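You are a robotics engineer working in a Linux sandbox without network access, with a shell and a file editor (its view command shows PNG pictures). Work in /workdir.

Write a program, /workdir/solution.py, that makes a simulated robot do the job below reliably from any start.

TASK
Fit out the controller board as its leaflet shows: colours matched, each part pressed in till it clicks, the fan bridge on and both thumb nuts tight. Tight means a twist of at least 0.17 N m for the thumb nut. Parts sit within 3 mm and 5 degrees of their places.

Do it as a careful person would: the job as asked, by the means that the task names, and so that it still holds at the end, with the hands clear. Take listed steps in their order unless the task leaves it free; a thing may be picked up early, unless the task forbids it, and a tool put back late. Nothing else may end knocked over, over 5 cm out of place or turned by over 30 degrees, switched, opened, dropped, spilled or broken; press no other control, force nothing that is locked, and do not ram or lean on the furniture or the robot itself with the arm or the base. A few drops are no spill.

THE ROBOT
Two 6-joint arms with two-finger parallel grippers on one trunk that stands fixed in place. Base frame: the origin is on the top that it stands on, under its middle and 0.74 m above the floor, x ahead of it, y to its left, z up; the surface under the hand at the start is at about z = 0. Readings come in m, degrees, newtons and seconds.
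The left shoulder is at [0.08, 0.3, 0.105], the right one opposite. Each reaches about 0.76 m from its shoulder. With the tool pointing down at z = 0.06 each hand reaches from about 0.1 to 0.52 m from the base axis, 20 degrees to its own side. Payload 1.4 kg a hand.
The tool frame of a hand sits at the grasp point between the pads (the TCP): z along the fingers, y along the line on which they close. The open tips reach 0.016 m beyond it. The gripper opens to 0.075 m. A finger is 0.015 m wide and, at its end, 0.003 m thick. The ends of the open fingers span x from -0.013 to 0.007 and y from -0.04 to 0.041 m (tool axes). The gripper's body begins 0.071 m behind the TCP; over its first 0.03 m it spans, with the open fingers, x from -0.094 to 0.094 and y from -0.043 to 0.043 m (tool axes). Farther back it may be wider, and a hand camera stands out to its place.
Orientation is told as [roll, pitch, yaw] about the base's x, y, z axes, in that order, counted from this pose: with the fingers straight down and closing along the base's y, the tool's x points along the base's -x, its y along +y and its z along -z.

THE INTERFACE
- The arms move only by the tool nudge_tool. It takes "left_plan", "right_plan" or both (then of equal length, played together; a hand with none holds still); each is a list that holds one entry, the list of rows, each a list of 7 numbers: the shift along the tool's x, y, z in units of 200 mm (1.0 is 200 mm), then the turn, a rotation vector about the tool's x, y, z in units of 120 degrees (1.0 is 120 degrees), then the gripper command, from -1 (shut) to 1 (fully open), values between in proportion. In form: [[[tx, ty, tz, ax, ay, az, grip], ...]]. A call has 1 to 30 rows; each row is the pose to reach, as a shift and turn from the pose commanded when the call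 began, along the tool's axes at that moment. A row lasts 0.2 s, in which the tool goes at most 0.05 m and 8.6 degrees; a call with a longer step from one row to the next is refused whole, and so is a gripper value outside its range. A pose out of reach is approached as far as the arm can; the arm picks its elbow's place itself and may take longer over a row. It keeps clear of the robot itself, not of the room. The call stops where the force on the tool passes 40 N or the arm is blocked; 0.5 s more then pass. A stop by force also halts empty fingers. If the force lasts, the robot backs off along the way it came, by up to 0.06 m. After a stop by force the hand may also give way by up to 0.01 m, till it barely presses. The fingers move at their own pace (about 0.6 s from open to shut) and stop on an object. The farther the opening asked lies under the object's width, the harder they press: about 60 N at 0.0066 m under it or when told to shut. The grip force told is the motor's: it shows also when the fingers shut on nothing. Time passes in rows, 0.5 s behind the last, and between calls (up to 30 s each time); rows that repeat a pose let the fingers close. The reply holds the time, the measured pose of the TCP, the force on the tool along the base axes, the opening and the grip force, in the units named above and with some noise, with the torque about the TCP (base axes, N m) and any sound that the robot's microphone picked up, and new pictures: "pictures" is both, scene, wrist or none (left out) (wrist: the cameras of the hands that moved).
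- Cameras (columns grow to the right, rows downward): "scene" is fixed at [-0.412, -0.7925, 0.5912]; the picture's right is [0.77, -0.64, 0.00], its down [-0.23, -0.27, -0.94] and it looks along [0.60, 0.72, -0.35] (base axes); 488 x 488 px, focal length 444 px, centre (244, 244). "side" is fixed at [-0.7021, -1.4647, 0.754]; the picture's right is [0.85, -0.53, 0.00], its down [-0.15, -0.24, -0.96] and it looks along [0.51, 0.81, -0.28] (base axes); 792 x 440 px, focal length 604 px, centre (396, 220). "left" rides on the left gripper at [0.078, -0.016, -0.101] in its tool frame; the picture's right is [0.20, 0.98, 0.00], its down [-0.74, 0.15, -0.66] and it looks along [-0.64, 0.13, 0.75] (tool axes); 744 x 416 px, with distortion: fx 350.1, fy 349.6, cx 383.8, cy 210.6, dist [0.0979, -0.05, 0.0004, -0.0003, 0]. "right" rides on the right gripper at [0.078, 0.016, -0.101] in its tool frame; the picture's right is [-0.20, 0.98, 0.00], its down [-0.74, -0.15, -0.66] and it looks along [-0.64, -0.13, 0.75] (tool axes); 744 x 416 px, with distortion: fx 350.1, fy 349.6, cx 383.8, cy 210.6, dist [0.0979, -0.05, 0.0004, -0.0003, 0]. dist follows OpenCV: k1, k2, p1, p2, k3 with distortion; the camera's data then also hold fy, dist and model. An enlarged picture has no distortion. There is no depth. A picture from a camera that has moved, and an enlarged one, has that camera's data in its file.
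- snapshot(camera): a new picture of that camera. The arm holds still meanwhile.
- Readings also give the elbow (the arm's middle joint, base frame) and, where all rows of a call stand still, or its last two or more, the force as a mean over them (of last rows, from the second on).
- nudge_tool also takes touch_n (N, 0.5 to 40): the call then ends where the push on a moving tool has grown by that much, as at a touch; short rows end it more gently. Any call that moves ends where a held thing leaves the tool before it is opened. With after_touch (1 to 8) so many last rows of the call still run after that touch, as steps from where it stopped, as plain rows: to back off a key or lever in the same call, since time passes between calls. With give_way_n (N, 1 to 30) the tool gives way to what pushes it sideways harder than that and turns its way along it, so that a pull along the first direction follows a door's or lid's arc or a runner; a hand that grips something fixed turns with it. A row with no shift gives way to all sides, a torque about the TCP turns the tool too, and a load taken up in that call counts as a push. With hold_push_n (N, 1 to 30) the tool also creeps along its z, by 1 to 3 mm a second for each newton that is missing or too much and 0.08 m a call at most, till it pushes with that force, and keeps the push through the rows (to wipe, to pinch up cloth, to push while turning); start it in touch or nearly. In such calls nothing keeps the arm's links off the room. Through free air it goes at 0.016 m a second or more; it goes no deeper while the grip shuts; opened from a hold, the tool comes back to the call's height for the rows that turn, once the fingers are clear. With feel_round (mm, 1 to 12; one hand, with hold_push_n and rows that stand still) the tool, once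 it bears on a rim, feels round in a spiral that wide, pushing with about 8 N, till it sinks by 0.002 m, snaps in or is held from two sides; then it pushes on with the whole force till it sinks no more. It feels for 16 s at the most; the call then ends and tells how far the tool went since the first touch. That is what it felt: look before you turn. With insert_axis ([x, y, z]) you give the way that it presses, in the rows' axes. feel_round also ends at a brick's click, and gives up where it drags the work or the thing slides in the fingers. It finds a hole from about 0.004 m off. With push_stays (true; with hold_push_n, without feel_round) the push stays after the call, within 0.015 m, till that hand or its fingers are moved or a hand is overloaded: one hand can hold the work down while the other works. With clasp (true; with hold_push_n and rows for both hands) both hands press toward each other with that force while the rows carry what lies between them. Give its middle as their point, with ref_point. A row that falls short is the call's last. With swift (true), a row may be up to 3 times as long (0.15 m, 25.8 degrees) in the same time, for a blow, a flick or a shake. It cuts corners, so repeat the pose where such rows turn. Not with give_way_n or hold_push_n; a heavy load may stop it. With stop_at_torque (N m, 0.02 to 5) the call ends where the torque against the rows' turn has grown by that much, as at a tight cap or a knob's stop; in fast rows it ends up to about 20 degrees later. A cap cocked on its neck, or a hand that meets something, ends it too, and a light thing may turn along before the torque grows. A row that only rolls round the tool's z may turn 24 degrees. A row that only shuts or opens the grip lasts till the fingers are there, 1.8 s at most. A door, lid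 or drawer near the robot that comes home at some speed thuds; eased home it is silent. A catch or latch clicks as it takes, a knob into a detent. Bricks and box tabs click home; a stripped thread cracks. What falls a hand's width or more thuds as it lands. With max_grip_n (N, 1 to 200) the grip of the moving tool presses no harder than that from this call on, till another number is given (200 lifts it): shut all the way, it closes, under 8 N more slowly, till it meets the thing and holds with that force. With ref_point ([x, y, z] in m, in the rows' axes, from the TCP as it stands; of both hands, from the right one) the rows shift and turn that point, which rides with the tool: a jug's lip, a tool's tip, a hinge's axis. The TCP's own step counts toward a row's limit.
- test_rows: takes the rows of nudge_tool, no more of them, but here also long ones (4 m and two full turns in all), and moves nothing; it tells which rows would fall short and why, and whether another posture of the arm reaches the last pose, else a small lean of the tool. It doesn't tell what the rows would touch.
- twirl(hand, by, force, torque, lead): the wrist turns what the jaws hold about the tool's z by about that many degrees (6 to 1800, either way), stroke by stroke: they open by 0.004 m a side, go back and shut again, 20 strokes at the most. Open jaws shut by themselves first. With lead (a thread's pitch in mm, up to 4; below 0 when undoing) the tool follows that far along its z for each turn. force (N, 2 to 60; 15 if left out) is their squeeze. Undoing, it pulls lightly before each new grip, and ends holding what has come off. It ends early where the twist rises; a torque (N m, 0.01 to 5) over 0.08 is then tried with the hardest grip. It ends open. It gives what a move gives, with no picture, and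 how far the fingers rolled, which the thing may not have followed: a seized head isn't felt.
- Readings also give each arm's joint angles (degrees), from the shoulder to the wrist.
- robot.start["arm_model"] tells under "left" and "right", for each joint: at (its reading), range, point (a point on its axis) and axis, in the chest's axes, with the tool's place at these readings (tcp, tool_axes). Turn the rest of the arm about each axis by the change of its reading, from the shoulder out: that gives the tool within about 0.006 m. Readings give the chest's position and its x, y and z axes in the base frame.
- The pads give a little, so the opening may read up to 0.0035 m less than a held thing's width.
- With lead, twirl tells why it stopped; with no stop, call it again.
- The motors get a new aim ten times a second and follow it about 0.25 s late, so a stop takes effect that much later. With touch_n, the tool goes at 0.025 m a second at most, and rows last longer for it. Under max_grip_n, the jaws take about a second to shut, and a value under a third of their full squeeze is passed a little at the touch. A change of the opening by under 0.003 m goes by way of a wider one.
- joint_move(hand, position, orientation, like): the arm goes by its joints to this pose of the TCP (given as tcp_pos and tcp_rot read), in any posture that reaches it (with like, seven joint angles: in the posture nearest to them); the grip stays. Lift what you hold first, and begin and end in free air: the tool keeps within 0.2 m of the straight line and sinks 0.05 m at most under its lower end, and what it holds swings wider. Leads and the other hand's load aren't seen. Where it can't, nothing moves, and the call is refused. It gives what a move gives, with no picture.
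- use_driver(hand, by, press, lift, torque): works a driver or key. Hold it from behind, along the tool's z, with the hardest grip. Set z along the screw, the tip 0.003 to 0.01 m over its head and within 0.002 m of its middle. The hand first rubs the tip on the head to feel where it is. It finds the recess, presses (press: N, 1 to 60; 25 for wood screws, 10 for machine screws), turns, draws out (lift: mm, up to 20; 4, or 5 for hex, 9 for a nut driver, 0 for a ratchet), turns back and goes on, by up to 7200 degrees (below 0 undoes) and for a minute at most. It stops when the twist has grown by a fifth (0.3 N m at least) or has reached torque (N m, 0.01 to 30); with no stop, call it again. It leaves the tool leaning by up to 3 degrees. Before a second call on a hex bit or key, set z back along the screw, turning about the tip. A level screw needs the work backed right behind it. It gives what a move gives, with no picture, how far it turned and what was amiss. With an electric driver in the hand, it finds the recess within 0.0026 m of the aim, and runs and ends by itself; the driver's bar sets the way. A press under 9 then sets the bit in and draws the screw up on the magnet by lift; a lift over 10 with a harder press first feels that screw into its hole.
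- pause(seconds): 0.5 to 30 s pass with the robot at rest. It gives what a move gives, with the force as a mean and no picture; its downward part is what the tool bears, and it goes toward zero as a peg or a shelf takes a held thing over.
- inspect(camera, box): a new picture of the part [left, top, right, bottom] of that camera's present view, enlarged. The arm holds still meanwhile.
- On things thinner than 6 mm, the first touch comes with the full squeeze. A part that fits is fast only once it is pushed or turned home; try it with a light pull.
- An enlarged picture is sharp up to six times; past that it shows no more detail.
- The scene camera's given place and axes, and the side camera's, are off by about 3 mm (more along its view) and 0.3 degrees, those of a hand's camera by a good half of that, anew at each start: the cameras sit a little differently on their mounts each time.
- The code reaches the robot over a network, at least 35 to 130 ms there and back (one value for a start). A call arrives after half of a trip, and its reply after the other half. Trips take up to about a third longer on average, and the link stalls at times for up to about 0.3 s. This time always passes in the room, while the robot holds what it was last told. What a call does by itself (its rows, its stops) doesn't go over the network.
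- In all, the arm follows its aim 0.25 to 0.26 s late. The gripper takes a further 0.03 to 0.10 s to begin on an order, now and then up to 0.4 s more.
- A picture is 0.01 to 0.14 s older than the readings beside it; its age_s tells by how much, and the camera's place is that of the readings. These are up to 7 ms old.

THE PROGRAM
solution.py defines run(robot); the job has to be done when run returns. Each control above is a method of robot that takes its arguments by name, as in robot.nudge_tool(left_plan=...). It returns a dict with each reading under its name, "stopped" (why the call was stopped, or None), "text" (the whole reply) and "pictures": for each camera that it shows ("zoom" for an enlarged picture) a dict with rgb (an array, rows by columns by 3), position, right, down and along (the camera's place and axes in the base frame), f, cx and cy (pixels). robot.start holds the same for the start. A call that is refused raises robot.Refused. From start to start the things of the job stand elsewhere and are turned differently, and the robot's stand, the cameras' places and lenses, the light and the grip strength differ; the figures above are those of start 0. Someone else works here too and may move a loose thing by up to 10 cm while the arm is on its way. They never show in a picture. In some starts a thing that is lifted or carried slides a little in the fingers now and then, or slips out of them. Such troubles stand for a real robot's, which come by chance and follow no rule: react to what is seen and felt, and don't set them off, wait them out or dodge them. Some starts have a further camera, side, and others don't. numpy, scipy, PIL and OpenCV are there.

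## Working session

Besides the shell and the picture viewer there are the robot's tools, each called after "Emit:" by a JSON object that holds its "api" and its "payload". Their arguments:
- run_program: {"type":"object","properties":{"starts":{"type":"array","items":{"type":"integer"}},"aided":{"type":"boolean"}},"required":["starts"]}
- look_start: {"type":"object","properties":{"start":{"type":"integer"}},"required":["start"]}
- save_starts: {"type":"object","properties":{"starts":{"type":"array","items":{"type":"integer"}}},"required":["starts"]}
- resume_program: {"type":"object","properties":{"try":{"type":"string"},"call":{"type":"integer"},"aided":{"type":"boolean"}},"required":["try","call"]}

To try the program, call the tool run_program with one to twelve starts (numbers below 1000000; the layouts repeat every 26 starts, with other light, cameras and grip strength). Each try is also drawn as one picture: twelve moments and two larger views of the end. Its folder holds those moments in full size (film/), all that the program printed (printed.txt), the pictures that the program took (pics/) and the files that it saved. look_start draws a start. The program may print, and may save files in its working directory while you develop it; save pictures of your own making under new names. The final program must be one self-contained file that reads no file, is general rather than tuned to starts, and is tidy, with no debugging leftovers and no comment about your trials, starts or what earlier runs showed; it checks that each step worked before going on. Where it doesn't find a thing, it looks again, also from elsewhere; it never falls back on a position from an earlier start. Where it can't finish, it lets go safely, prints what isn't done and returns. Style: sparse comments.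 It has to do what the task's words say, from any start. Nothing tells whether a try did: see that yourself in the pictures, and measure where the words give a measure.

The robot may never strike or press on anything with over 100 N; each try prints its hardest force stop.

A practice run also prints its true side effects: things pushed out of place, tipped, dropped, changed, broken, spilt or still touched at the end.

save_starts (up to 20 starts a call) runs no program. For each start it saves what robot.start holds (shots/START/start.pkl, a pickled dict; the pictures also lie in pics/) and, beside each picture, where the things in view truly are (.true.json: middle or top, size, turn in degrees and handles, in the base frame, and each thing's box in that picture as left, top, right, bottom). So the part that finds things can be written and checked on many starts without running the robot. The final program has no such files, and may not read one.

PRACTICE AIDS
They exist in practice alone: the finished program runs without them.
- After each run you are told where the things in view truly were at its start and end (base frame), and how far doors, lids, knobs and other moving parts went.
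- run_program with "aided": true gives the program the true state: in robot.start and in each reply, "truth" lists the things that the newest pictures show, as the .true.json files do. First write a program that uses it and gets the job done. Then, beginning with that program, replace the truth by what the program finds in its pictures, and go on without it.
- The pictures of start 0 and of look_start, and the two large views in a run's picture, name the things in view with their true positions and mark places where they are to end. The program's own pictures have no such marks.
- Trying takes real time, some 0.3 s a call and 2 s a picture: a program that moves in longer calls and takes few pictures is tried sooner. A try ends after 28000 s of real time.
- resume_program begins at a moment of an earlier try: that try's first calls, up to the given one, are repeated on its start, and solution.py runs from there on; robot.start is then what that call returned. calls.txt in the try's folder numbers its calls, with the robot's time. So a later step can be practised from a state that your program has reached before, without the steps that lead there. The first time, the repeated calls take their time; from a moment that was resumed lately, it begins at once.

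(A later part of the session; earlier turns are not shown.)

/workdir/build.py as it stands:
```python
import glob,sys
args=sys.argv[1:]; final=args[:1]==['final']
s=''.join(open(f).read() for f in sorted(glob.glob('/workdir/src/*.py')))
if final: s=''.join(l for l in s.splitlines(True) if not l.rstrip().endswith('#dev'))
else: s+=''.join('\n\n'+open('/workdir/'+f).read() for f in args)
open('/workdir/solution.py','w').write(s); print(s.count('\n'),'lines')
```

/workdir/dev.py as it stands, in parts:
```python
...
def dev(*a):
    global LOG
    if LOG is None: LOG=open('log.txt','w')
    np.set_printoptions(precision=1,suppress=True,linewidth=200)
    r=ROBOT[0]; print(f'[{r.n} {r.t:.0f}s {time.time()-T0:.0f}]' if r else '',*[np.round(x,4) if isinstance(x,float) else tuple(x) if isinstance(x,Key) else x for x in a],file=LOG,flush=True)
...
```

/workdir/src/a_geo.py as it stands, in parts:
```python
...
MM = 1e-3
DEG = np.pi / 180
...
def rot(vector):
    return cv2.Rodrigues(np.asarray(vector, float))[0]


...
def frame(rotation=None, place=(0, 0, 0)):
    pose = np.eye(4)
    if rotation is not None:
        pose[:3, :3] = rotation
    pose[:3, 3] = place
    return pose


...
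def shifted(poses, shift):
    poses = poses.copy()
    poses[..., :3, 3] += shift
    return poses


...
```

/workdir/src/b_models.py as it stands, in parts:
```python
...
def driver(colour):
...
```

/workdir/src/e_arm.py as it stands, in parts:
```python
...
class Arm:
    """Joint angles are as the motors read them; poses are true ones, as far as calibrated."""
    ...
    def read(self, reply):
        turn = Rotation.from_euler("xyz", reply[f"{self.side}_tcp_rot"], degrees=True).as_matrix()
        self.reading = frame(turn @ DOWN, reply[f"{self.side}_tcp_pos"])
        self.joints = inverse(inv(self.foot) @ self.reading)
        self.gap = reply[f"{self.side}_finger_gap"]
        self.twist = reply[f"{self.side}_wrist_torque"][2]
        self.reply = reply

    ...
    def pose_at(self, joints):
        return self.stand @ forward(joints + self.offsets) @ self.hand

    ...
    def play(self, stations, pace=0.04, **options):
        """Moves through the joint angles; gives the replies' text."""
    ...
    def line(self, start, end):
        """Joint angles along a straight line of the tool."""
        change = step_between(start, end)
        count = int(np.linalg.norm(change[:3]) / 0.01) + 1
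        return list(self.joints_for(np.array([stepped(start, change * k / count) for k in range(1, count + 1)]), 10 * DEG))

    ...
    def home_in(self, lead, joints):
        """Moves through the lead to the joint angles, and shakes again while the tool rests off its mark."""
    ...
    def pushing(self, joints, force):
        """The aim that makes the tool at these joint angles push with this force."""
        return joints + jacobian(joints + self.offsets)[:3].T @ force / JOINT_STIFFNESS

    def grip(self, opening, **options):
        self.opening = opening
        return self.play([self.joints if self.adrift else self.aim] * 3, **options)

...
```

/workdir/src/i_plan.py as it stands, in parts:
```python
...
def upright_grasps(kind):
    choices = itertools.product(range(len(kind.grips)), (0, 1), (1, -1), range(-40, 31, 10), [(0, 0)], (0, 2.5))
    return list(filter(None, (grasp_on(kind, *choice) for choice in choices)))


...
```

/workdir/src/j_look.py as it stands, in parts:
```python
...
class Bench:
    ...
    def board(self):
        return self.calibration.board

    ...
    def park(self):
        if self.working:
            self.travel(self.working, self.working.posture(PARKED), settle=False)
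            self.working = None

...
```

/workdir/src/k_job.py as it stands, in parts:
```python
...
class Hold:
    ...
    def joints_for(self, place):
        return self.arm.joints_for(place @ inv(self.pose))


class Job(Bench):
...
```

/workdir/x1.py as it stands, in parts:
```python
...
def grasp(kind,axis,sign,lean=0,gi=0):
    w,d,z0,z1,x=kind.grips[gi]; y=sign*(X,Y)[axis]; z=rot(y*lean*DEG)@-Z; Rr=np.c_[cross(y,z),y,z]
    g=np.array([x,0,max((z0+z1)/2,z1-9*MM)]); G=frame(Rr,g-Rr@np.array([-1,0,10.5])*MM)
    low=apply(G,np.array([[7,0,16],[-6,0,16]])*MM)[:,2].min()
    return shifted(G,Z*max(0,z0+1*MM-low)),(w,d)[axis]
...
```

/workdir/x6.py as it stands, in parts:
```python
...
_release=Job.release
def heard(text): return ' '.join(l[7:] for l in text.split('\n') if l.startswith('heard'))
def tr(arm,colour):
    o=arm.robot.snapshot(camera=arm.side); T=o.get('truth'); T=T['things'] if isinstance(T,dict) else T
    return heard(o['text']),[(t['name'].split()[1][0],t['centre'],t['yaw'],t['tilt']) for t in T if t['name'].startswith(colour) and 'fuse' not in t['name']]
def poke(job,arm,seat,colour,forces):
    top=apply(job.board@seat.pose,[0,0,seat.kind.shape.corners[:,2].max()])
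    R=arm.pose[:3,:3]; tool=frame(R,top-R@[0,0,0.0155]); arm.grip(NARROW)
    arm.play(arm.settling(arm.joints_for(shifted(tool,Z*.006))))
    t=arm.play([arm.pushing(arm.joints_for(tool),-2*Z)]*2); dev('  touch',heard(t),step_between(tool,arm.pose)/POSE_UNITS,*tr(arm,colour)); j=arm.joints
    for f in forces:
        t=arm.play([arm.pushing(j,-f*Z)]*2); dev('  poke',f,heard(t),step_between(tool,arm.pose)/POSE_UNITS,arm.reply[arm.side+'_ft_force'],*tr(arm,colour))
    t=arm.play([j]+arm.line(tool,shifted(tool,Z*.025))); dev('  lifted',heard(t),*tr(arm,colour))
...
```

Emit:
{"api": "resume_program", "payload": {"try": "031_start54", "call": 150, "aided": true}}

```text
start 54: the program ran to its end; ended at 470 s after 125 calls; force stops 0; side effects: none; picture: runs/033_start54/film.png
truly, at the start (base frame, m): fan bridge middle [0.466, -0.027, 0.007], turned -89.0 degrees; red driver module middle [0.175, -0.002, 0.011], turned -17.0 degrees; red heat sink middle [0.413, 0.105, 0.009], turned -54.0 degrees; blue driver module middle [0.212, 0.091, 0.011], turned -121.0 degrees; blue heat sink middle [0.349, 0.121, 0.009], turned 37.0 degrees; yellow driver module middle [0.204, -0.061, 0.011], turned -26.0 degrees; yellow heat sink middle [0.312, 0.09, 0.009], turned -166.0 degrees; purple driver module middle [0.387, 0.175, 0.011], turned -99.0 degrees; purple heat sink middle [0.154, -0.112, 0.009], turned -73.0 degrees; terminal block middle [0.413, -0.179, 0.011], turned -69.0 degrees; terminal block middle [0.107, -0.12, 0.011], turned 111.0 degrees; terminal block middle [0.398, -0.288, 0.011], turned 37.0 degrees; processor module middle [0.41, 0.049, 0.01], turned -103.0 degrees; relay middle [0.447, 0.175, 0.016], turned -144.0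 degrees; red fuse middle [0.221, -0.379, 0.015], turned -113.0 degrees; blue fuse middle [0.284, -0.277, 0.015], turned -13.0 degrees
truly, at the end (base frame, m): fan bridge middle [0.466, -0.027, 0.007], turned -89.0 degrees; red driver module middle [0.367, -0.031, 0.023], turned -90.0 degrees; red heat sink middle [0.372, -0.031, 0.039], turned -90.0 degrees; blue driver module middle [0.367, -0.077, 0.024], turned -90.0 degrees; blue heat sink middle [0.372, -0.077, 0.04], turned 90.0 degrees; yellow driver module middle [0.367, -0.123, 0.023], turned -90.0 degrees; yellow heat sink middle [0.372, -0.123, 0.039], turned 90.0 degrees; purple driver module middle [0.367, -0.169, 0.023], turned -90.0 degrees; purple heat sink middle [0.372, -0.169, 0.039], turned -90.0 degrees; terminal block middle [0.413, -0.179, 0.011], turned -69.0 degrees; terminal block middle [0.231, -0.212, 0.011], turned -105.0 degrees; terminal block middle [0.107, -0.12, 0.011], turned 111.0 degrees; terminal block middle [0.398, -0.288, 0.011], turned 37.0 degrees; processor module middle [0.41, 0.049, 0.01], turned -103.0 degrees; relay middle [0.447, 0.175, 0.016], turned -144.0 degrees; red fuse middle [0.221, -0.379, 0.015], turned -113.0 degrees
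```

```bash
cd /workdir && cut -d']' -f2- runs/033*/log.txt | cut -c1-200 | sed 's/0\.\([0-9][0-9][0-9]\)/\1/g'; tail -5 runs/033*/printed.txt
```

```text
 CHECKPOINT 5 call 150
 plan blue heat sink right (0, 0, 1, 10, 0, 0) final True cost 0.9
 examine 1 blue heat sink 1.0 0.92 [ 1.5  0.2  0.5  0.   0.  -6.9]
 picked [0.2 0.1 0.5] gap 0129 w 014
 sight 2 0.82 324 0.95 888 inhand [ 0.6  0.  -0.6  0.1  0.1  0.1] host [-1.2 -0.5  1.6 -0.1  0.3 -0. ]
 entered [ 1.4 -0.3  0.7  0.1 -0.1 -0.1] [-2.0, -1.2, 0.7] False
   press 9 [ 3.  -0.3 -3. ] [-4.0, -2.1, 7.6] ['heard: snap']
 HELD  [('d', [367, -077, 023], -90.0, 0), ('h', [372, -077, 039], 90.0, 0)]
   rest   [('d', [367, -077, 023], -90.0, 0), ('h', [372, -077, 039], 90.0, 0)]
   turn [1. 0. 0.] 0.5  [-1.3  0.   2.   0.2  0.3 -0. ] [-0.06, -0.04, -0.01]  [('d', [367, -077, 023], -90.0, 0), ('h', [372, -077, 039], 90.0, 0)]
   turn [1. 0. 0.] 1  [-0.8 -0.1  1.8  0.5  0.1 -0.2] [-0.12, 0.0, -0.01]  [('d', [367, -077, 023], -90.0, 0), ('h', [372, -077, 039], 90.0, 0)]
   turn [1. 0. 0.] 1.5 pop [-1.  -0.2  1.7  1.   0.2 -0.3] [-0.13, 0.0, -0.01]  [('d', [367, -077, 023], -90.0, 1), ('h', [372, -077, 039], 90.0, 1)]
   back   [('d', [367, -077, 025], -90.0, 0), ('h', [372, -077, 041], 90.0, 0)]
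   released   [('d', [367, -077, 024], -90.0, 0), ('h', [372, -077, 0.04], 90.0, 0)]
   touch  [ 2.8  1.8  0.6  0.3 -0.6  0.1]  [('d', [367, -077, 023], -90.0, 1), ('h', [372, -077, 039], 90.0, 1)]
   poke 6  [ 4.3  1.7 -0.5  0.2 -0.9  0.1] [-0.1, 0.2, 5.4]  [('d', [367, -077, 023], -90.0, 2), ('h', [373, -077, 039], 90.0, 2)]
   poke 10  [ 5.   2.3 -1.4  0.2 -1.   0.1] [2.1, 1.0, 10.0]  [('d', [367, -077, 023], -90.0, 3), ('h', [373, -077, 039], 90.0, 3)]
   poke 15  [ 6.9  2.  -2.4  0.1 -1.4  0.1] [-3.4, -2.3, 12.8]  [('d', [368, -077, 024], -90.0, 6), ('h', [374, -077, 039], 90.0, 6)]
   poke 20  [ 7.7  2.6 -3.6 -0.  -1.5  0.1] [0.6, -0.1, 18.8]  [('d', [368, -077, 024], -90.0, 7), ('h', [375, -077, 039], 90.0, 8)]
   poke 26  [ 7.8  2.3 -4.4 -0.1 -1.6  0.1] [2.4, 1.4, 25.2]  [('d', [368, -077, 024], -90.0, 7), ('h', [375, -077, 039], 90.0, 7)]
   lifted   [('d', [367, -077, 024], -90.0, 0), ('h', [372, -077, 0.04], 90.0, 0)]
 CHECKPOINT 6 call 195
 plan yellow heat sink right (0, 0, 1, -10, 0, 0) final True cost 0.3
 examine 3 yellow heat sink 1.03 0.97 [ 2.   3.6 -0.2  0.  -0.1 -0.4]
 picked [-0.   0.7  0.9] gap 0126 w 014
 sight 4 0.84 325 0.9 682 inhand [ 0.1 -0.3 -1.   0.1  0.   0. ] host [ 0.6 -0.4  0.1  0.   0.  -0.1]
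 entered [ 0.4  0.5  2.   0.2 -0.3  0.1] [-1.0, 0.5, 1.6] False
   press 9 [ 0.  -0.3 -1.4] [-1.6, -0.9, 5.7] ['heard: snap']
 HELD  [('d', [367, -123, 023], -90.0, 0), ('h', [372, -123, 039], 90.0, 1)]
   rest   [('d', [367, -123, 023], -90.0, 0), ('h', [372, -123, 039], 90.0, 1)]
   turn [0. 1. 0.] 0.5  [ 0.3  0.4  1.1 -0.  -0.   0. ] [-0.02, -0.06, 0.01]  [('d', [367, -123, 023], -90.0, 0), ('h', [372, -123, 039], 90.0, 1)]
   turn [0. 1. 0.] 1  [ 0.5  0.3  1.  -0.   0.2 -0. ] [0.02, -0.02, -0.02]  [('d', [367, -123, 023], -90.0, 0), ('h', [372, -123, 039], 90.0, 1)]
   turn [0. 1. 0.] 1.5  [ 0.7  0.3  0.8 -0.   0.8 -0.1] [0.02, -0.05, -0.01]  [('d', [367, -123, 023], -90.0, 0), ('h', [372, -123, 039], 90.0, 0)]
   turn [0. 1. 0.] 2 pop [ 1.1  0.5  1.  -0.1  1.4 -0.2] [-0.03, -0.05, -0.02]  [('d', [367, -123, 023], -90.0, 1), ('h', [372, -123, 039], 90.0, 1)]
   back   [('d', [367, -123, 023], -90.0, 0), ('h', [372, -123, 039], 90.0, 0)]
   released   [('d', [367, -123, 023], -90.0, 0), ('h', [372, -123, 039], 90.0, 0)]
   touch  [-0.5  0.5 -0.1  0.1 -0.   0.1]  [('d', [367, -123, 023], -90.0, 0), ('h', [372, -123, 039], 90.0, 0)]
   poke 6  [-1.   1.2 -0.5 -0.  -0.   0.2] [1.2, 0.8, 6.4]  [('d', [367, -123, 023], -90.0, 0), ('h', [372, -123, 038], 90.0, 0)]
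   poke 10  [-0.8  0.6 -1.6 -0.   0.1  0.2] [1.0, 0.1, 9.9]  [('d', [367, -123, 023], -90.0, 0), ('h', [372, -123, 038], 90.0, 0)]
   poke 15  [-1.2  0.7 -2.6 -0.   0.2  0.2] [-0.8, -0.4, 13.3]  [('d', [367, -123, 023], -90.0, 0), ('h', [372, -123, 038], 90.0, 0)]
   poke 20  [-1.   0.8 -3.3 -0.1  0.2  0.2] [1.1, 0.7, 17.8]  [('d', [367, -123, 023], -90.0, 0), ('h', [372, -123, 038], 90.0, 1)]
   poke 26  [-1.6  0.8 -4.4 -0.1  0.5  0.3] [-0.5, 0.1, 23.3]  [('d', [367, -123, 023], -90.0, 0), ('h', [372, -123, 038], 90.0, 1)]
   lifted   [('d', [367, -123, 023], -90.0, 0), ('h', [372, -123, 039], 90.0, 0)]
 CHECKPOINT 7 call 238
 plan purple heat sink right (0, 0, 1, 0, 0, 0) final True cost 0.1
 examine 5 purple heat sink 0.98 0.84 [ 0.5  1.8 -0.2  0.  -0.  -0.3]
 picked [-0.2  1.2  0.4] gap 0127 w 014
 sight 6 0.71 288 0.86 556 inhand [-0.1 -0.1  0.   0.  -0.   0.1] host [-0.5 -0.3  0.2 -0.1  0.   0. ]
 entered [ 0.6  0.3  0.2  0.1 -0.3  0. ] [-0.1, 0.4, 2.1] False
   press 9 [ 1.4 -0.6 -1.7] [0.7, 1.0, 7.9] ['heard: snap']
 HELD  [('d', [367, -169, 023], -90.0, 0), ('h', [372, -169, 039], -90.0, 0)]
   rest   [('d', [367, -169, 023], -90.0, 0), ('h', [372, -169, 039], -90.0, 0)]
   turn [0. 0. 1.] 0.5 pop [-0.7  0.2  1.2  0.1  0.   0.2] [0.02, -0.01, -0.02]  [('d', [367, -169, 023], -90.0, 0), ('h', [372, -169, 039], -90.0, 0)]
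   back   [('d', [367, -169, 023], -90.0, 0), ('h', [372, -169, 039], -90.0, 0)]
   released   [('d', [367, -169, 023], -90.0, 0), ('h', [372, -169, 039], -90.0, 0)]
   touch  [ 1.8  0.9  0.9  0.1 -0.5 -0.1]  [('d', [367, -169, 023], -90.0, 0), ('h', [372, -169, 039], -90.0, 0)]
   poke 6 snap [ 2.7  1.  -1.3  0.  -0.6 -0.1] [-3.6, -0.8, 3.8]  [('d', [367, -169, 023], -90.0, 0), ('h', [372, -169, 039], -90.0, 0)]
   poke 10  [ 2.6  1.1 -2.1 -0.1 -0.6 -0.1] [-2.5, -1.4, 7.0]  [('d', [367, -169, 023], -90.0, 0), ('h', [372, -169, 039], -90.0, 0)]
   poke 15  [ 3.   1.1 -2.7 -0.1 -0.6 -0.1] [-2.2, -1.9, 11.2]  [('d', [367, -169, 023], -90.0, 0), ('h', [372, -169, 039], -90.0, 0)]
   poke 20  [ 3.3  0.8 -3.4 -0.1 -0.6 -0.1] [-1.4, -1.1, 16.3]  [('d', [367, -169, 023], -90.0, 0), ('h', [372, -169, 038], -90.0, 0)]
   poke 26 pop [ 3.4  1.  -4.9 -0.2 -0.5 -0.1] [-1.0, -0.4, 21.1]  [('d', [367, -169, 023], -90.0, 0), ('h', [372, -169, 038], -90.0, 0)]
   lifted   [('d', [367, -169, 023], -90.0, 0), ('h', [372, -169, 039], -90.0, 0)]
 CHECKPOINT 8 call 274
 END 173 MB 8 cpu s
```

```bash
cd /workdir && cat > x7.py <<'E'
exec(open('/workdir/x6.py').read().split('def release')[0])
def regrip(job,arm,seat,colour,key):
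    place=job.board@seat.pose
    g=min((g for g in upright_grasps(seat.kind) if g.key.axis==0 and g.key.lean==0),key=lambda g:g.cost+np.abs(arm.joints_for(place@g.tool)-arm.joints).max())
    tool=place@g.tool; arm.grip(g.opening); above=arm.joints_for(shifted(tool,Z*.03))
    miss=arm.home_in([above]+arm.line(arm.pose_at(above),shifted(tool,Z*.003)),arm.joints_for(tool))
    t=arm.grip(0); dev('  regrip',heard(t),miss/MM,arm.gap,*tr(arm,colour)); j=arm.joints
    for f in (5,9,15,22,30):
        t=arm.play([arm.pushing(j,-f*Z)]*2); dev('  push',f,heard(t),arm.reply[arm.side+'_ft_force'],*tr(arm,colour))
        if 'snap' in t: break
    t=arm.grip(g.opening); t+=arm.play([j]+arm.line(tool,shifted(tool,Z*.03))); dev('  lifted',heard(t),*tr(arm,colour))
def release(s):
    hold=s.hold
    if not hold or hold.part in s.parts: return _release(s)
    arm=hold.arm; colour=hold.part.kind.name.split()[0]; seat=s.filled[-1]
    j0=arm.joints; p0=arm.pose; base=hold.place[:3,3]
    axis={'blue':X,'yellow':Y,'purple':-X}[colour]
    for a in (0,.5,1,1.5,2,3,4,5,7):
        t=arm.play([arm.joints_for(shifted(frame(rot(axis*a*DEG))@shifted(p0,-base),base))]*2)
        if 'pop' in t: break
    dev('  turn',axis,a,heard(t),*tr(arm,colour))
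    _release(s); dev('  released',heard(arm.reply['text']),*tr(arm,colour))
    regrip(s,arm,seat.needs,colour,hold.grasp.key)
    poke(s,arm,seat,colour,(6,10))
Job.release=release
E
python build.py dev.py x7.py
```

```text
2053 lines
```

Emit:
{"api": "resume_program", "payload": {"try": "031_start54", "call": 150, "aided": true}}

```text
start 54: the program ran to its end; ended at 500 s after 134 calls; force stops 1, the hardest at 40 N; side effects: none; picture: runs/034_start54/film.png
truly, at the start (base frame, m): fan bridge middle [0.466, -0.027, 0.007], turned -89.0 degrees; red driver module middle [0.175, -0.002, 0.011], turned -17.0 degrees; red heat sink middle [0.413, 0.105, 0.009], turned -54.0 degrees; blue driver module middle [0.212, 0.091, 0.011], turned -121.0 degrees; blue heat sink middle [0.349, 0.121, 0.009], turned 37.0 degrees; yellow driver module middle [0.204, -0.061, 0.011], turned -26.0 degrees; yellow heat sink middle [0.312, 0.09, 0.009], turned -166.0 degrees; purple driver module middle [0.387, 0.175, 0.011], turned -99.0 degrees; purple heat sink middle [0.154, -0.112, 0.009], turned -73.0 degrees; terminal block middle [0.413, -0.179, 0.011], turned -69.0 degrees; terminal block middle [0.107, -0.12, 0.011], turned 111.0 degrees; terminal block middle [0.398, -0.288, 0.011], turned 37.0 degrees; processor module middle [0.41, 0.049, 0.01], turned -103.0 degrees; relay middle [0.447, 0.175, 0.016], turned -144.0 degrees; red fuse middle [0.221, -0.379, 0.015], turned -113.0 degrees; blue fuse middle [0.284, -0.277, 0.015], turned -13.0 degrees
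truly, at the end (base frame, m): fan bridge middle [0.466, -0.027, 0.007], turned -89.0 degrees; red driver module middle [0.367, -0.031, 0.023], turned -90.0 degrees; red heat sink middle [0.372, -0.031, 0.039], turned -90.0 degrees; blue driver module middle [0.367, -0.077, 0.023], turned -90.0 degrees; blue heat sink middle [0.372, -0.077, 0.039], turned 90.0 degrees; yellow driver module middle [0.367, -0.123, 0.023], turned -90.0 degrees; yellow heat sink middle [0.372, -0.123, 0.039], turned 90.0 degrees; purple driver module middle [0.367, -0.169, 0.023], turned -90.0 degrees; purple heat sink middle [0.372, -0.169, 0.039], turned -90.0 degrees; terminal block middle [0.413, -0.179, 0.011], turned -69.0 degrees; terminal block middle [0.231, -0.212, 0.011], turned -105.0 degrees; terminal block middle [0.107, -0.12, 0.011], turned 111.0 degrees; terminal block middle [0.398, -0.288, 0.011], turned 37.0 degrees; processor module middle [0.41, 0.049, 0.01], turned -103.0 degrees; relay middle [0.447, 0.175, 0.016], turned -144.0 degrees; red fuse middle [0.221, -0.379, 0.015], turned -113.0 degrees
Not done: blue heat sink stopped in row 1 (right hand): the force on the tool passed its limit at 40 N (the readings are from after the stop); the commanded pose is now the measured one
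```

```bash
cd /workdir && cut -d']' -f2- runs/034*/log.txt | grep -v "examine\|sight\|picked\|CHECK" | cut -c1-200 | sed 's/0\.\([0-9][0-9][0-9]\)/\1/g'; tail -5 runs/034*/printed.txt
```

```text
 plan blue heat sink right (0, 0, 1, 10, 0, 0) final True cost 0.9
 entered [ 1.2  0.4 -1.6  0.  -0.  -0. ] [1.6, 1.0, 0.9] True
   turn [1. 0. 0.] 2 pop  [('d', [367, -077, 023], -90.0, 1), ('h', [372, -077, 039], 90.0, 1)]
   released   [('d', [367, -077, 023], -90.0, 0), ('h', [372, -077, 039], 90.0, 0)]
   regrip snap [0.6 0.4 0.2] 0217  [('d', [367, -077, 023], -90.0, 0), ('h', [372, -077, 039], 90.0, 0)]
   push 5  [-0.2, 0.9, 4.0]  [('d', [367, -077, 023], -90.0, 0), ('h', [372, -077, 039], 90.0, 0)]
   push 9  [0.7, -0.3, 7.2]  [('d', [367, -077, 023], -90.0, 0), ('h', [372, -077, 039], 90.0, 0)]
   push 15  [-1.3, -1.3, 12.1]  [('d', [367, -077, 023], -90.0, 0), ('h', [372, -077, 039], 90.0, 0)]
   push 22  [-3.2, -1.6, 18.2]  [('d', [367, -077, 023], -90.0, 0), ('h', [372, -077, 039], 90.0, 0)]
   push 30  [-2.5, -1.9, 25.3]  [('d', [367, -077, 023], -90.0, 0), ('h', [372, -077, 039], 90.0, 0)]
 TROUBLE blue heat sink Halted('stopped in row 1 (right hand): the force on the tool passed its limit at 40 N (the readings are from after the stop); the commanded pose is now the measured one')
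 NOT FITTED stopped in row 1 (right hand): the force on the tool passed its limit at 40 N (the readings are from after the stop); the commanded pose is now the measured one
 plan yellow heat sink right (0, 0, 1, -10, 0, 0) final True cost 0.3
 entered [ 0.2  0.8  0.7  0.1 -0.1  0.1] [2.2, -0.5, 1.7] False
   press 9 [-0.3  0.7 -1.6] [-0.1, -0.8, 7.9] ['heard: snap']
   turn [0. 1. 0.] 2 pop  [('d', [367, -123, 023], -90.0, 1), ('h', [372, -123, 039], 90.0, 1)]
   released   [('d', [367, -123, 023], -90.0, 0), ('h', [372, -123, 039], 90.0, 0)]
   regrip snap [0.4 0.5 0.6] 022  [('d', [367, -123, 023], -90.0, 0), ('h', [372, -123, 039], 90.0, 0)]
   push 5  [-1.1, -1.1, 4.3]  [('d', [367, -123, 023], -90.0, 0), ('h', [372, -123, 039], 90.0, 0)]
   push 9  [-2.0, -0.9, 7.8]  [('d', [367, -123, 023], -90.0, 0), ('h', [372, -123, 039], 90.0, 0)]
   push 15  [0.1, -0.9, 13.9]  [('d', [367, -123, 023], -90.0, 0), ('h', [372, -123, 039], 90.0, 0)]
   push 22  [2.2, 0.5, 19.9]  [('d', [367, -123, 023], -90.0, 0), ('h', [372, -123, 039], 90.0, 0)]
   push 30  [0.5, 0.3, 27.0]  [('d', [367, -123, 023], -90.0, 0), ('h', [372, -123, 039], 90.0, 0)]
   lifted   [('d', [367, -123, 023], -90.0, 0), ('h', [372, -123, 039], 90.0, 0)]
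   touch  [ 0.7 -0.  -0.1 -0.1 -0.2  0.1]  [('d', [367, -123, 023], -90.0, 0), ('h', [372, -123, 039], 90.0, 0)]
   poke 6 snap [ 1.3  0.  -1.6 -0.1 -0.4  0.1] [-1.4, -0.4, 4.8]  [('d', [367, -123, 023], -90.0, 0), ('h', [372, -123, 038], 90.0, 0)]
   poke 10  [ 1.9 -0.8 -2.2 -0.2 -0.4  0. ] [1.6, 1.0, 8.3]  [('d', [367, -123, 023], -90.0, 0), ('h', [372, -123, 038], 90.0, 0)]
   lifted   [('d', [367, -123, 023], -90.0, 0), ('h', [372, -123, 039], 90.0, 0)]
 plan purple heat sink right (0, 0, 1, 0, 0, 0) final True cost 0.1
 entered [ 0.6 -0.3  0.   0.1 -0.2  0.1] [0.3, 0.7, 2.1] True
   turn [-1. -0. -0.] 1.5 pop  [('d', [367, -169, 023], -90.0, 0), ('h', [372, -169, 039], -90.0, 0)]
   released   [('d', [367, -169, 023], -90.0, 0), ('h', [372, -169, 039], -90.0, 0)]
   regrip snap [ 0.1 -0.6 -0.1] 022  [('d', [367, -169, 023], -90.0, 0), ('h', [372, -169, 039], -90.0, 0)]
   push 5  [1.0, 1.5, 5.8]  [('d', [367, -169, 023], -90.0, 0), ('h', [372, -169, 039], -90.0, 0)]
   push 9  [2.5, 1.5, 9.8]  [('d', [367, -169, 023], -90.0, 0), ('h', [372, -169, 039], -90.0, 0)]
   push 15  [0.8, 0.1, 14.2]  [('d', [367, -169, 023], -90.0, 0), ('h', [372, -169, 039], -90.0, 0)]
   push 22  [-0.8, -1.0, 20.9]  [('d', [367, -169, 023], -90.0, 0), ('h', [372, -169, 039], -90.0, 0)]
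   push 30  [0.9, -0.3, 26.2]  [('d', [367, -169, 023], -90.0, 0), ('h', [372, -169, 039], -90.0, 0)]
   lifted   [('d', [367, -169, 023], -90.0, 0), ('h', [372, -169, 039], -90.0, 0)]
   touch  [ 1.7  1.   0.2  0.2 -0.4  0. ]  [('d', [367, -169, 023], -90.0, 0), ('h', [372, -169, 039], -90.0, 0)]
   poke 6  [ 2.3  1.1 -1.2  0.2 -0.5  0. ] [-0.9, -0.5, 3.7]  [('d', [367, -169, 023], -90.0, 0), ('h', [372, -169, 039], -90.0, 0)]
   poke 10  [ 2.7  0.7 -2.1  0.1 -0.5  0. ] [-2.7, -2.2, 6.9]  [('d', [367, -169, 023], -90.0, 0), ('h', [372, -169, 039], -90.0, 0)]
   lifted   [('d', [367, -169, 023], -90.0, 0), ('h', [372, -169, 039], -90.0, 0)]
 END 173 MB 10 cpu s
Not done: blue heat sink stopped in row 1 (right hand): the force on the tool passed its limit at 40 N (the readings are from after the stop); the commanded pose is now the measured one
```

```bash
cd /workdir
grep -n "max_grip" src/*.py; cat edit.py; cat src/f_find.py src/h_map.py
```

```text
src/k_job.py:106:            arm.grip(min(arm.gap + 0.008, WIDE_OPEN), max_grip_n=200)
def edit(f,*pairs):
    s=open(f).read()
    for old,new in pairs:
        assert s.count(old)==1, (s.count(old),old)
        s=s.replace(old,new)
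    open(f,'w').write(s)
def between(f,a,b):
    s=open(f).read(); i=s.index(a); return s[i:s.index(b,i) if b else None]


# ---------------------------------------------------------------- recognising things

WOOD = COLOUR["wood"]
AROUND = len(PALETTE)
CROSS = cv2.getStructuringElement(cv2.MORPH_CROSS, (3, 3))
RESTING = (0.004, 0.004, 0.0007, 0.005, 0.005, 0.15)
LEANING = (0.004, 0.004, 0.003, 0.15, 0.15, 0.15)
Match = namedtuple("Match", "kind pose middle evidence merit")


def level_grid(corner, cell, counts):
    steps = np.stack(np.meshgrid(*map(np.arange, counts), indexing="ij"), -1) * cell
    return corner + np.pad(steps, ((0, 0), (0, 0), (0, 1)))


def suitability(rgb):
    """How well each colour of the palette suits the pixels, beside the best one."""
    odds = (1 + strangeness(tone(rgb)[..., None, :], np.arange(len(PALETTE))) / 8) ** -5
    odds /= STREAK_LENGTHS * SPREADS[:, 0]
    return np.minimum(odds / (odds[..., :COLOUR["steel"]].max(-1, keepdims=True) + 0.01), 1)


def colour_shares(view, points):
    pixels = view.project(points)
    seen = view.sees(pixels)
    shares = np.zeros(seen.shape + (len(PALETTE),), np.float32)
    shares[seen] = suitability(view.sample(pixels)[seen])
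    return shares, seen


def best_views(views, point, radius, count):
    """The views that show most of the disc round the point, the nearer and steeper first."""
    ring = point + radius * np.array([[x, y, 0] for x in (-1, 0, 1) for y in (-1, 0, 1)])
    shown = np.array([view.sees(view.project(ring)).mean() for view in views])
    nearness = np.array([1 / view.pixel_size(point) for view in views])
    return [views[i] for i in np.argsort(-shown ** 3 * nearness)[:count] if shown[i] > 0.4]


class Patch:
    """A level square of the room as several views show it, for trying poses of a kind on."""

    def __init__(self, views, middle, kind, play, cell):
        self.kind, self.cell, self.middle = kind, cell, middle
        self.slide = int(play / cell) + 1
        self.half = int(kind.shape.radius * 1.3 / cell) + 6
        span = self.half + self.slide
        grid = level_grid(middle - np.array([span, span, 0]) * cell, cell, [2 * span + 1] * 2)
        self.eyes = [view.pose[:3, 3] for view in views]
        layers = []
        for view in views:
            shares, seen = colour_shares(view, grid)
            wood, own = shares[..., [WOOD]], shares[..., [kind.colour]]
            inside = 1.4 * shares + 0.3 * own * (1 - shares) - 0.5 * wood - 0.4
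            layers.append(np.dstack([inside, 0.3 * wood - own]) * seen[..., None])
        window = (2 * self.slide + 1,) * 2
        self.windows = np.lib.stride_tricks.sliding_window_view(np.float32(layers), window, axis=(1, 2))

    def paint(self, pose, eye):
        """The colours that the kind would show and a margin round it; wood stands for no matter."""
        shape = self.kind.shape
        world = apply(pose, shape.corners)
        flat = eye + (world - eye) * ((self.middle[2] - eye[2]) / (world[:, 2:] - eye[2]))
        places = np.int32((((flat - self.middle) / self.cell)[:, 1::-1] + self.half) * 16)
        outlines = np.split(places, np.cumsum([len(piece.corners) for piece in shape.pieces])[:-1])
        labels = np.full((2 * self.half + 1,) * 2, AROUND, np.uint8)
        for index in shape.back_to_front(apply(inv(pose), eye)):
            cv2.fillConvexPoly(labels, cv2.convexHull(outlines[index]), int(shape.colours[index]), shift=4)
        covered = np.uint8(labels < AROUND)
        labels[(cv2.dilate(covered, np.ones((7, 7))) == 0) | (cv2.erode(covered, CROSS) < covered)] = WOOD
        return labels

    def match(self, pose):
        """Slides the pose to where the evidence is greatest."""
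        labels = np.array([self.paint(pose, eye) for eye in self.eyes])
        painted = labels[labels > 0]
        evidence = self.windows[(*np.nonzero(labels), painted)]
        sums = evidence.sum(0)
        best = np.unravel_index(sums.argmax(), sums.shape)
        evidence = evidence[(slice(None), *best)]
        merit = sum(part.sum() / (np.count_nonzero(part) + 0.1 * len(part) + 1)
                    for part in (evidence[painted == AROUND], evidence[painted != AROUND]))
        moved = shifted(pose, np.r_[np.subtract(best, self.slide) * self.cell, 0])
        return Match(self.kind, moved, apply(moved, self.kind.shape.centre), sums.max(), merit)

    def matches(self, rests):
        """The matches of these resting poses in all turns, the best first."""
        shape, found = self.kind.shape, []
        step = np.clip(5 * self.cell / shape.radius, 2 * DEG, 15 * DEG)
        for rest in rests:
            for yaw in np.arange(0, 2 * np.pi / (self.kind.symmetry if upright(rest) else 1) - 1e-3, step):
                pose = frame(rot(Z * yaw)) @ rest
                found.append(self.match(shifted(pose, (self.middle - apply(pose, shape.centre)) * [1, 1, 0])))
        return sorted(found, key=lambda match: -match.evidence)


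def balance(shots):
    """The channel gains that give the table's wood its usual colour."""
    grid = level_grid(np.array([0.05, -0.45, 0]), 0.005, (90, 180))
    colours = []
    for shot in shots:
        view = shot.view()
        pixels = view.project(grid)
        colours.append(view.sample(pixels)[view.sees(pixels)] / shot.arm.gains)
    colours = np.vstack(colours)
    wood = np.median(colours, axis=0)
    for _ in range(3):
        distances = np.linalg.norm((tone(colours) - tone(wood))[:, :2], axis=1)
        wood = np.median(colours[distances < np.percentile(distances, 50)], axis=0)
    return WOOD_RGB / wood


def merged_shares(views, corner, cell, counts):
    """The colours on a level plane, averaged over the views."""
    grid = level_grid(corner, cell, counts)
    total, weight = 0, 1e-3
    for view in views:
        shares, seen = colour_shares(view, grid)
        total, weight = total + shares, weight + seen
    return total / weight[..., None], grid


def peaks(response, spacing, least, count):
    cells = np.argwhere((response == ndimage.maximum_filter(response, spacing)) & (response > least))
    return cells[np.argsort(-response[tuple(cells.T)])[:count]]


def fit_board(shot, guess, play, others=()):
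    view = shot.view()
    if play:
        patch = Patch([view], guess[:3, 3], BOARD, play, 0.002)
        guess = max((patch.match(guess @ frame(rot(Z * turn * DEG))) for turn in np.arange(-6, 7, 2)),
                    key=lambda match: match.evidence).pose
    return Fit([view], BOARD.shape, guess, [0.01] * 3 + [0.06] * 3, shot.gripper() + list(others),
               spans=(6, 5, 4, 3, 2, 1.5, 1))


def locate_board(shots):
    """The board's pose as the uncalibrated shots place it, or None."""
    views = [shot.view() for shot in shots]
    shares, grid = merged_shares(views, np.array([0.0, -0.7, PCB_TOP * MM]), 0.005, (130, 280))
    greens = ndimage.gaussian_filter(shares[..., [COLOUR["pcb"], COLOUR["green"]]].sum(2), 9)
    fits = []
    for cell in peaks(greens, 21, 0.15, 3):
        middle = grid[tuple(cell)]
        for view in best_views(views, middle, 0.08, 2):
            patch = Patch([view], middle, BOARD, 0.05, 0.004)
            guess = patch.matches([frame(place=Z * PCB_TOP * MM)])[0].pose
            fits.append(fit_board(shots[views.index(view)], guess, 0.01))
    fits = [fit for fit in fits if fit.quality > 0.3]
    return max(fits, key=lambda fit: fit.count).pose if fits else None


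def spots(shares, grid, kind):
    """Where a small blob of the kind's colour stands out."""
    cell = grid[1, 0, 0] - grid[0, 0, 0]
    share = shares[..., kind.colour]
    size = np.clip(0.3 * kind.shape.radius, 0.005, 0.012) / cell
    response = ndimage.gaussian_filter(share, size) - ndimage.gaussian_filter(share, 3 * size)
    return [grid[tuple(peak)] for peak in peaks(response, int(2.5 * size), 0.1, 60 if kind is NUT else 20)]


def ribbing(views, pose):
    """How strongly a heat sink's top is ribbed across its x."""
    steps = np.arange(-6, 6.1, 0.25)
    top = apply(pose, np.stack([*np.meshgrid(steps, steps, indexing="ij"), np.full((49, 49), 17)], -1) * MM)
    profiles = [tone(view.sample(view.project(top)))[..., 2].mean(1) for view in views]
    return sum(np.std(profile - ndimage.gaussian_filter1d(profile, 5)) for profile in profiles)


def above_table(kind, pose, view):
    """The pose, drawn toward the camera as far as it lies under the table's top."""
    sight = unit(view.pose[:3, 3] - pose[:3, 3])
    return shifted(pose, sight / max(sight[2], 0.5) * max(-apply(pose, kind.shape.corners)[:, 2].min(), 0))


def recognise(views, kind, spot, rests, others=(), former=None):
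    """The kind's best match near the spot, its merit judged by colours and edges; None if nothing suits."""
    radius = kind.shape.radius
    views = best_views(views, spot, radius * 0.7, 3)
    if not views:
        return None
    middle = np.r_[spot[:2], kind.shape.centre[2] * 1.3]
    cell = max(0.9 * views[0].pixel_size(middle), radius / 36)
    patch = Patch(views, middle, kind, max(0.006, radius * 0.5), cell)

    def refined(pose, doubt=RESTING):
        fit = Fit(views, kind.shape, pose, doubt, others, spans=np.array([3, 2, 1, 0.7]) * max(cell / MM, 1) ** 0.5)
        match, pose = patch.match(fit.pose), above_table(kind, fit.pose, views[0])
        merit = (match.merit + fit.quality) / 2 * (1 if upright(pose) else 0.85) * (0.8 if kind is NUT else 1)
        return match._replace(pose=pose, middle=apply(pose, kind.shape.centre), merit=merit)

    rivals = []
    for rest in rests:
        matches = patch.matches([rest])
        rivals += matches[:1]
        if not upright(rest):
            rivals.append(next(match for match in matches if np.linalg.norm(step_between(matches[0].pose, match.pose)[3:]) > 2.5))
    most = max(match.evidence for match in rivals)
    rivals = [refined(match.pose) for match in rivals if match.merit > 0.25 and match.evidence > 0.7 * most]
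    if former is not None:
        rivals += filter(lambda match: match.evidence > 0.7 * most > 0, [refined(patch.match(former).pose)])
    if not rivals:
        return None
    best = max(rivals, key=lambda match: match.merit * max(match.evidence, 0) ** 0.5)
    turned = [best.pose @ frame(rot(Z * k * np.pi / 2)) for k in range(4 // min(kind.symmetry, 4))]
    if upright(best.pose):
        pose = max(turned, key=lambda pose: ribbing(views, pose) if kind in HEAT_SINKS else patch.match(pose).evidence)
        best = best if pose is turned[0] else refined(pose)
    leaning = refined(best.pose, LEANING)
    return leaning if leaning.merit > best.merit + 0.06 else best


# ---------------------------------------------------------------- what stands on the table

CELL = 0.002
MAP_CORNER = np.array([-0.2, -0.86, 0.0])
MAP = level_grid(MAP_CORNER, CELL, (480, 860))


def map_cells(points):
    cells = np.clip(((points - MAP_CORNER)[..., :2] / CELL + 0.5).astype(int), 0, np.subtract(MAP.shape[:2], 1))
    return cells[..., 0], cells[..., 1]


def widened(heights, cells):
    return cv2.dilate(heights, cv2.getStructuringElement(cv2.MORPH_ELLIPSE, (2 * cells + 1,) * 2))


def clutter_heights(views, known):
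    """How high the things that aren't known can be, carved out by the sight lines that end on bare wood."""
    bare = [(suitability(view.image[::2, ::2])[..., WOOD] > 0.6)[:view.size[1] // 2, :view.size[0] // 2]
            | view.covered(known, 2)[:view.size[1] // 2, :view.size[0] // 2] for view in views]
    heights = np.zeros(MAP.shape[:2], np.float32)
    solid = np.ones(heights.shape, bool)
    for level in np.arange(0.002, 0.1, 0.004):
        points = MAP[solid] + Z * level
        seen, free = np.zeros((2, len(points)))
        for view, mask in zip(views, bare):
            pixels = view.project(points)
            shown = view.sees(pixels)
            columns, rows = (pixels[shown] / 2 + 0.5).astype(int).T
            seen += shown
            free[shown] += mask[rows, columns]
        solid[solid] = (free <= 0.3 * seen) & ((seen > 0) | (level < 0.03))
        heights[solid] = level + 0.002
    return cv2.morphologyEx(heights, cv2.MORPH_OPEN, CROSS)


def body_heights(bodies):
    heights = np.zeros(MAP.shape[:2], np.float32)
    for shape, pose in bodies:
        corners = apply(pose, shape.corners)
        area = tuple(slice(low, high + 1) for low, high in zip(map_cells(corners.min(0)), map_cells(corners.max(0))))
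        above = corners.mean(0) + 30 * Z
        rays = unit(MAP[area] - above)
        tops = above[2] + cast([(shape, pose)], above, rays.reshape(-1, 3))[0].reshape(rays.shape[:2]) * rays[..., 2]
        heights[area] = np.maximum(heights[area], tops)
    return heights


def survey_parts(views, wanted, known, refuted=()):
    """The best matches for the wanted kinds, apart from each other, known bodies and places refuted twice."""
    shares, grid = merged_shares(views, MAP_CORNER + Z * 0.012, CELL, MAP.shape[:2])
    reach = np.hypot(MAP[..., 0] - 0.06, np.abs(MAP[..., 1]) - 0.3)
    shares[(body_heights(known) > 0) | (reach > 0.66) | (MAP[..., 0] < 0.02)] = 0
    places = [(kind, spot) for kind in KINDS if kind in wanted for spot in spots(shares, grid, kind)]
    left, chosen = list(wanted), []
    for least, rests in ((0.58, 1), (0.35, None)):
        matches = [recognise(views, kind, spot, kind.rests[:rests]) for kind, spot in places
                   if kind in left and apart(spot, chosen)]
        for match in sorted(filter(None, matches), key=lambda match: -match.merit):
            doubts = sum(kind is match.kind and not apart(place, [match]) for kind, place in refuted)
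            if match.merit > least and match.kind in left and apart(match.middle, chosen) and doubts < 2:
                chosen.append(match)
                left.remove(match.kind)
    return chosen


def apart(spot, matches):
    return all(np.linalg.norm((spot - match.middle)[:2]) > min(0.015, 1.2 * match.kind.shape.radius) for match in matches)
```

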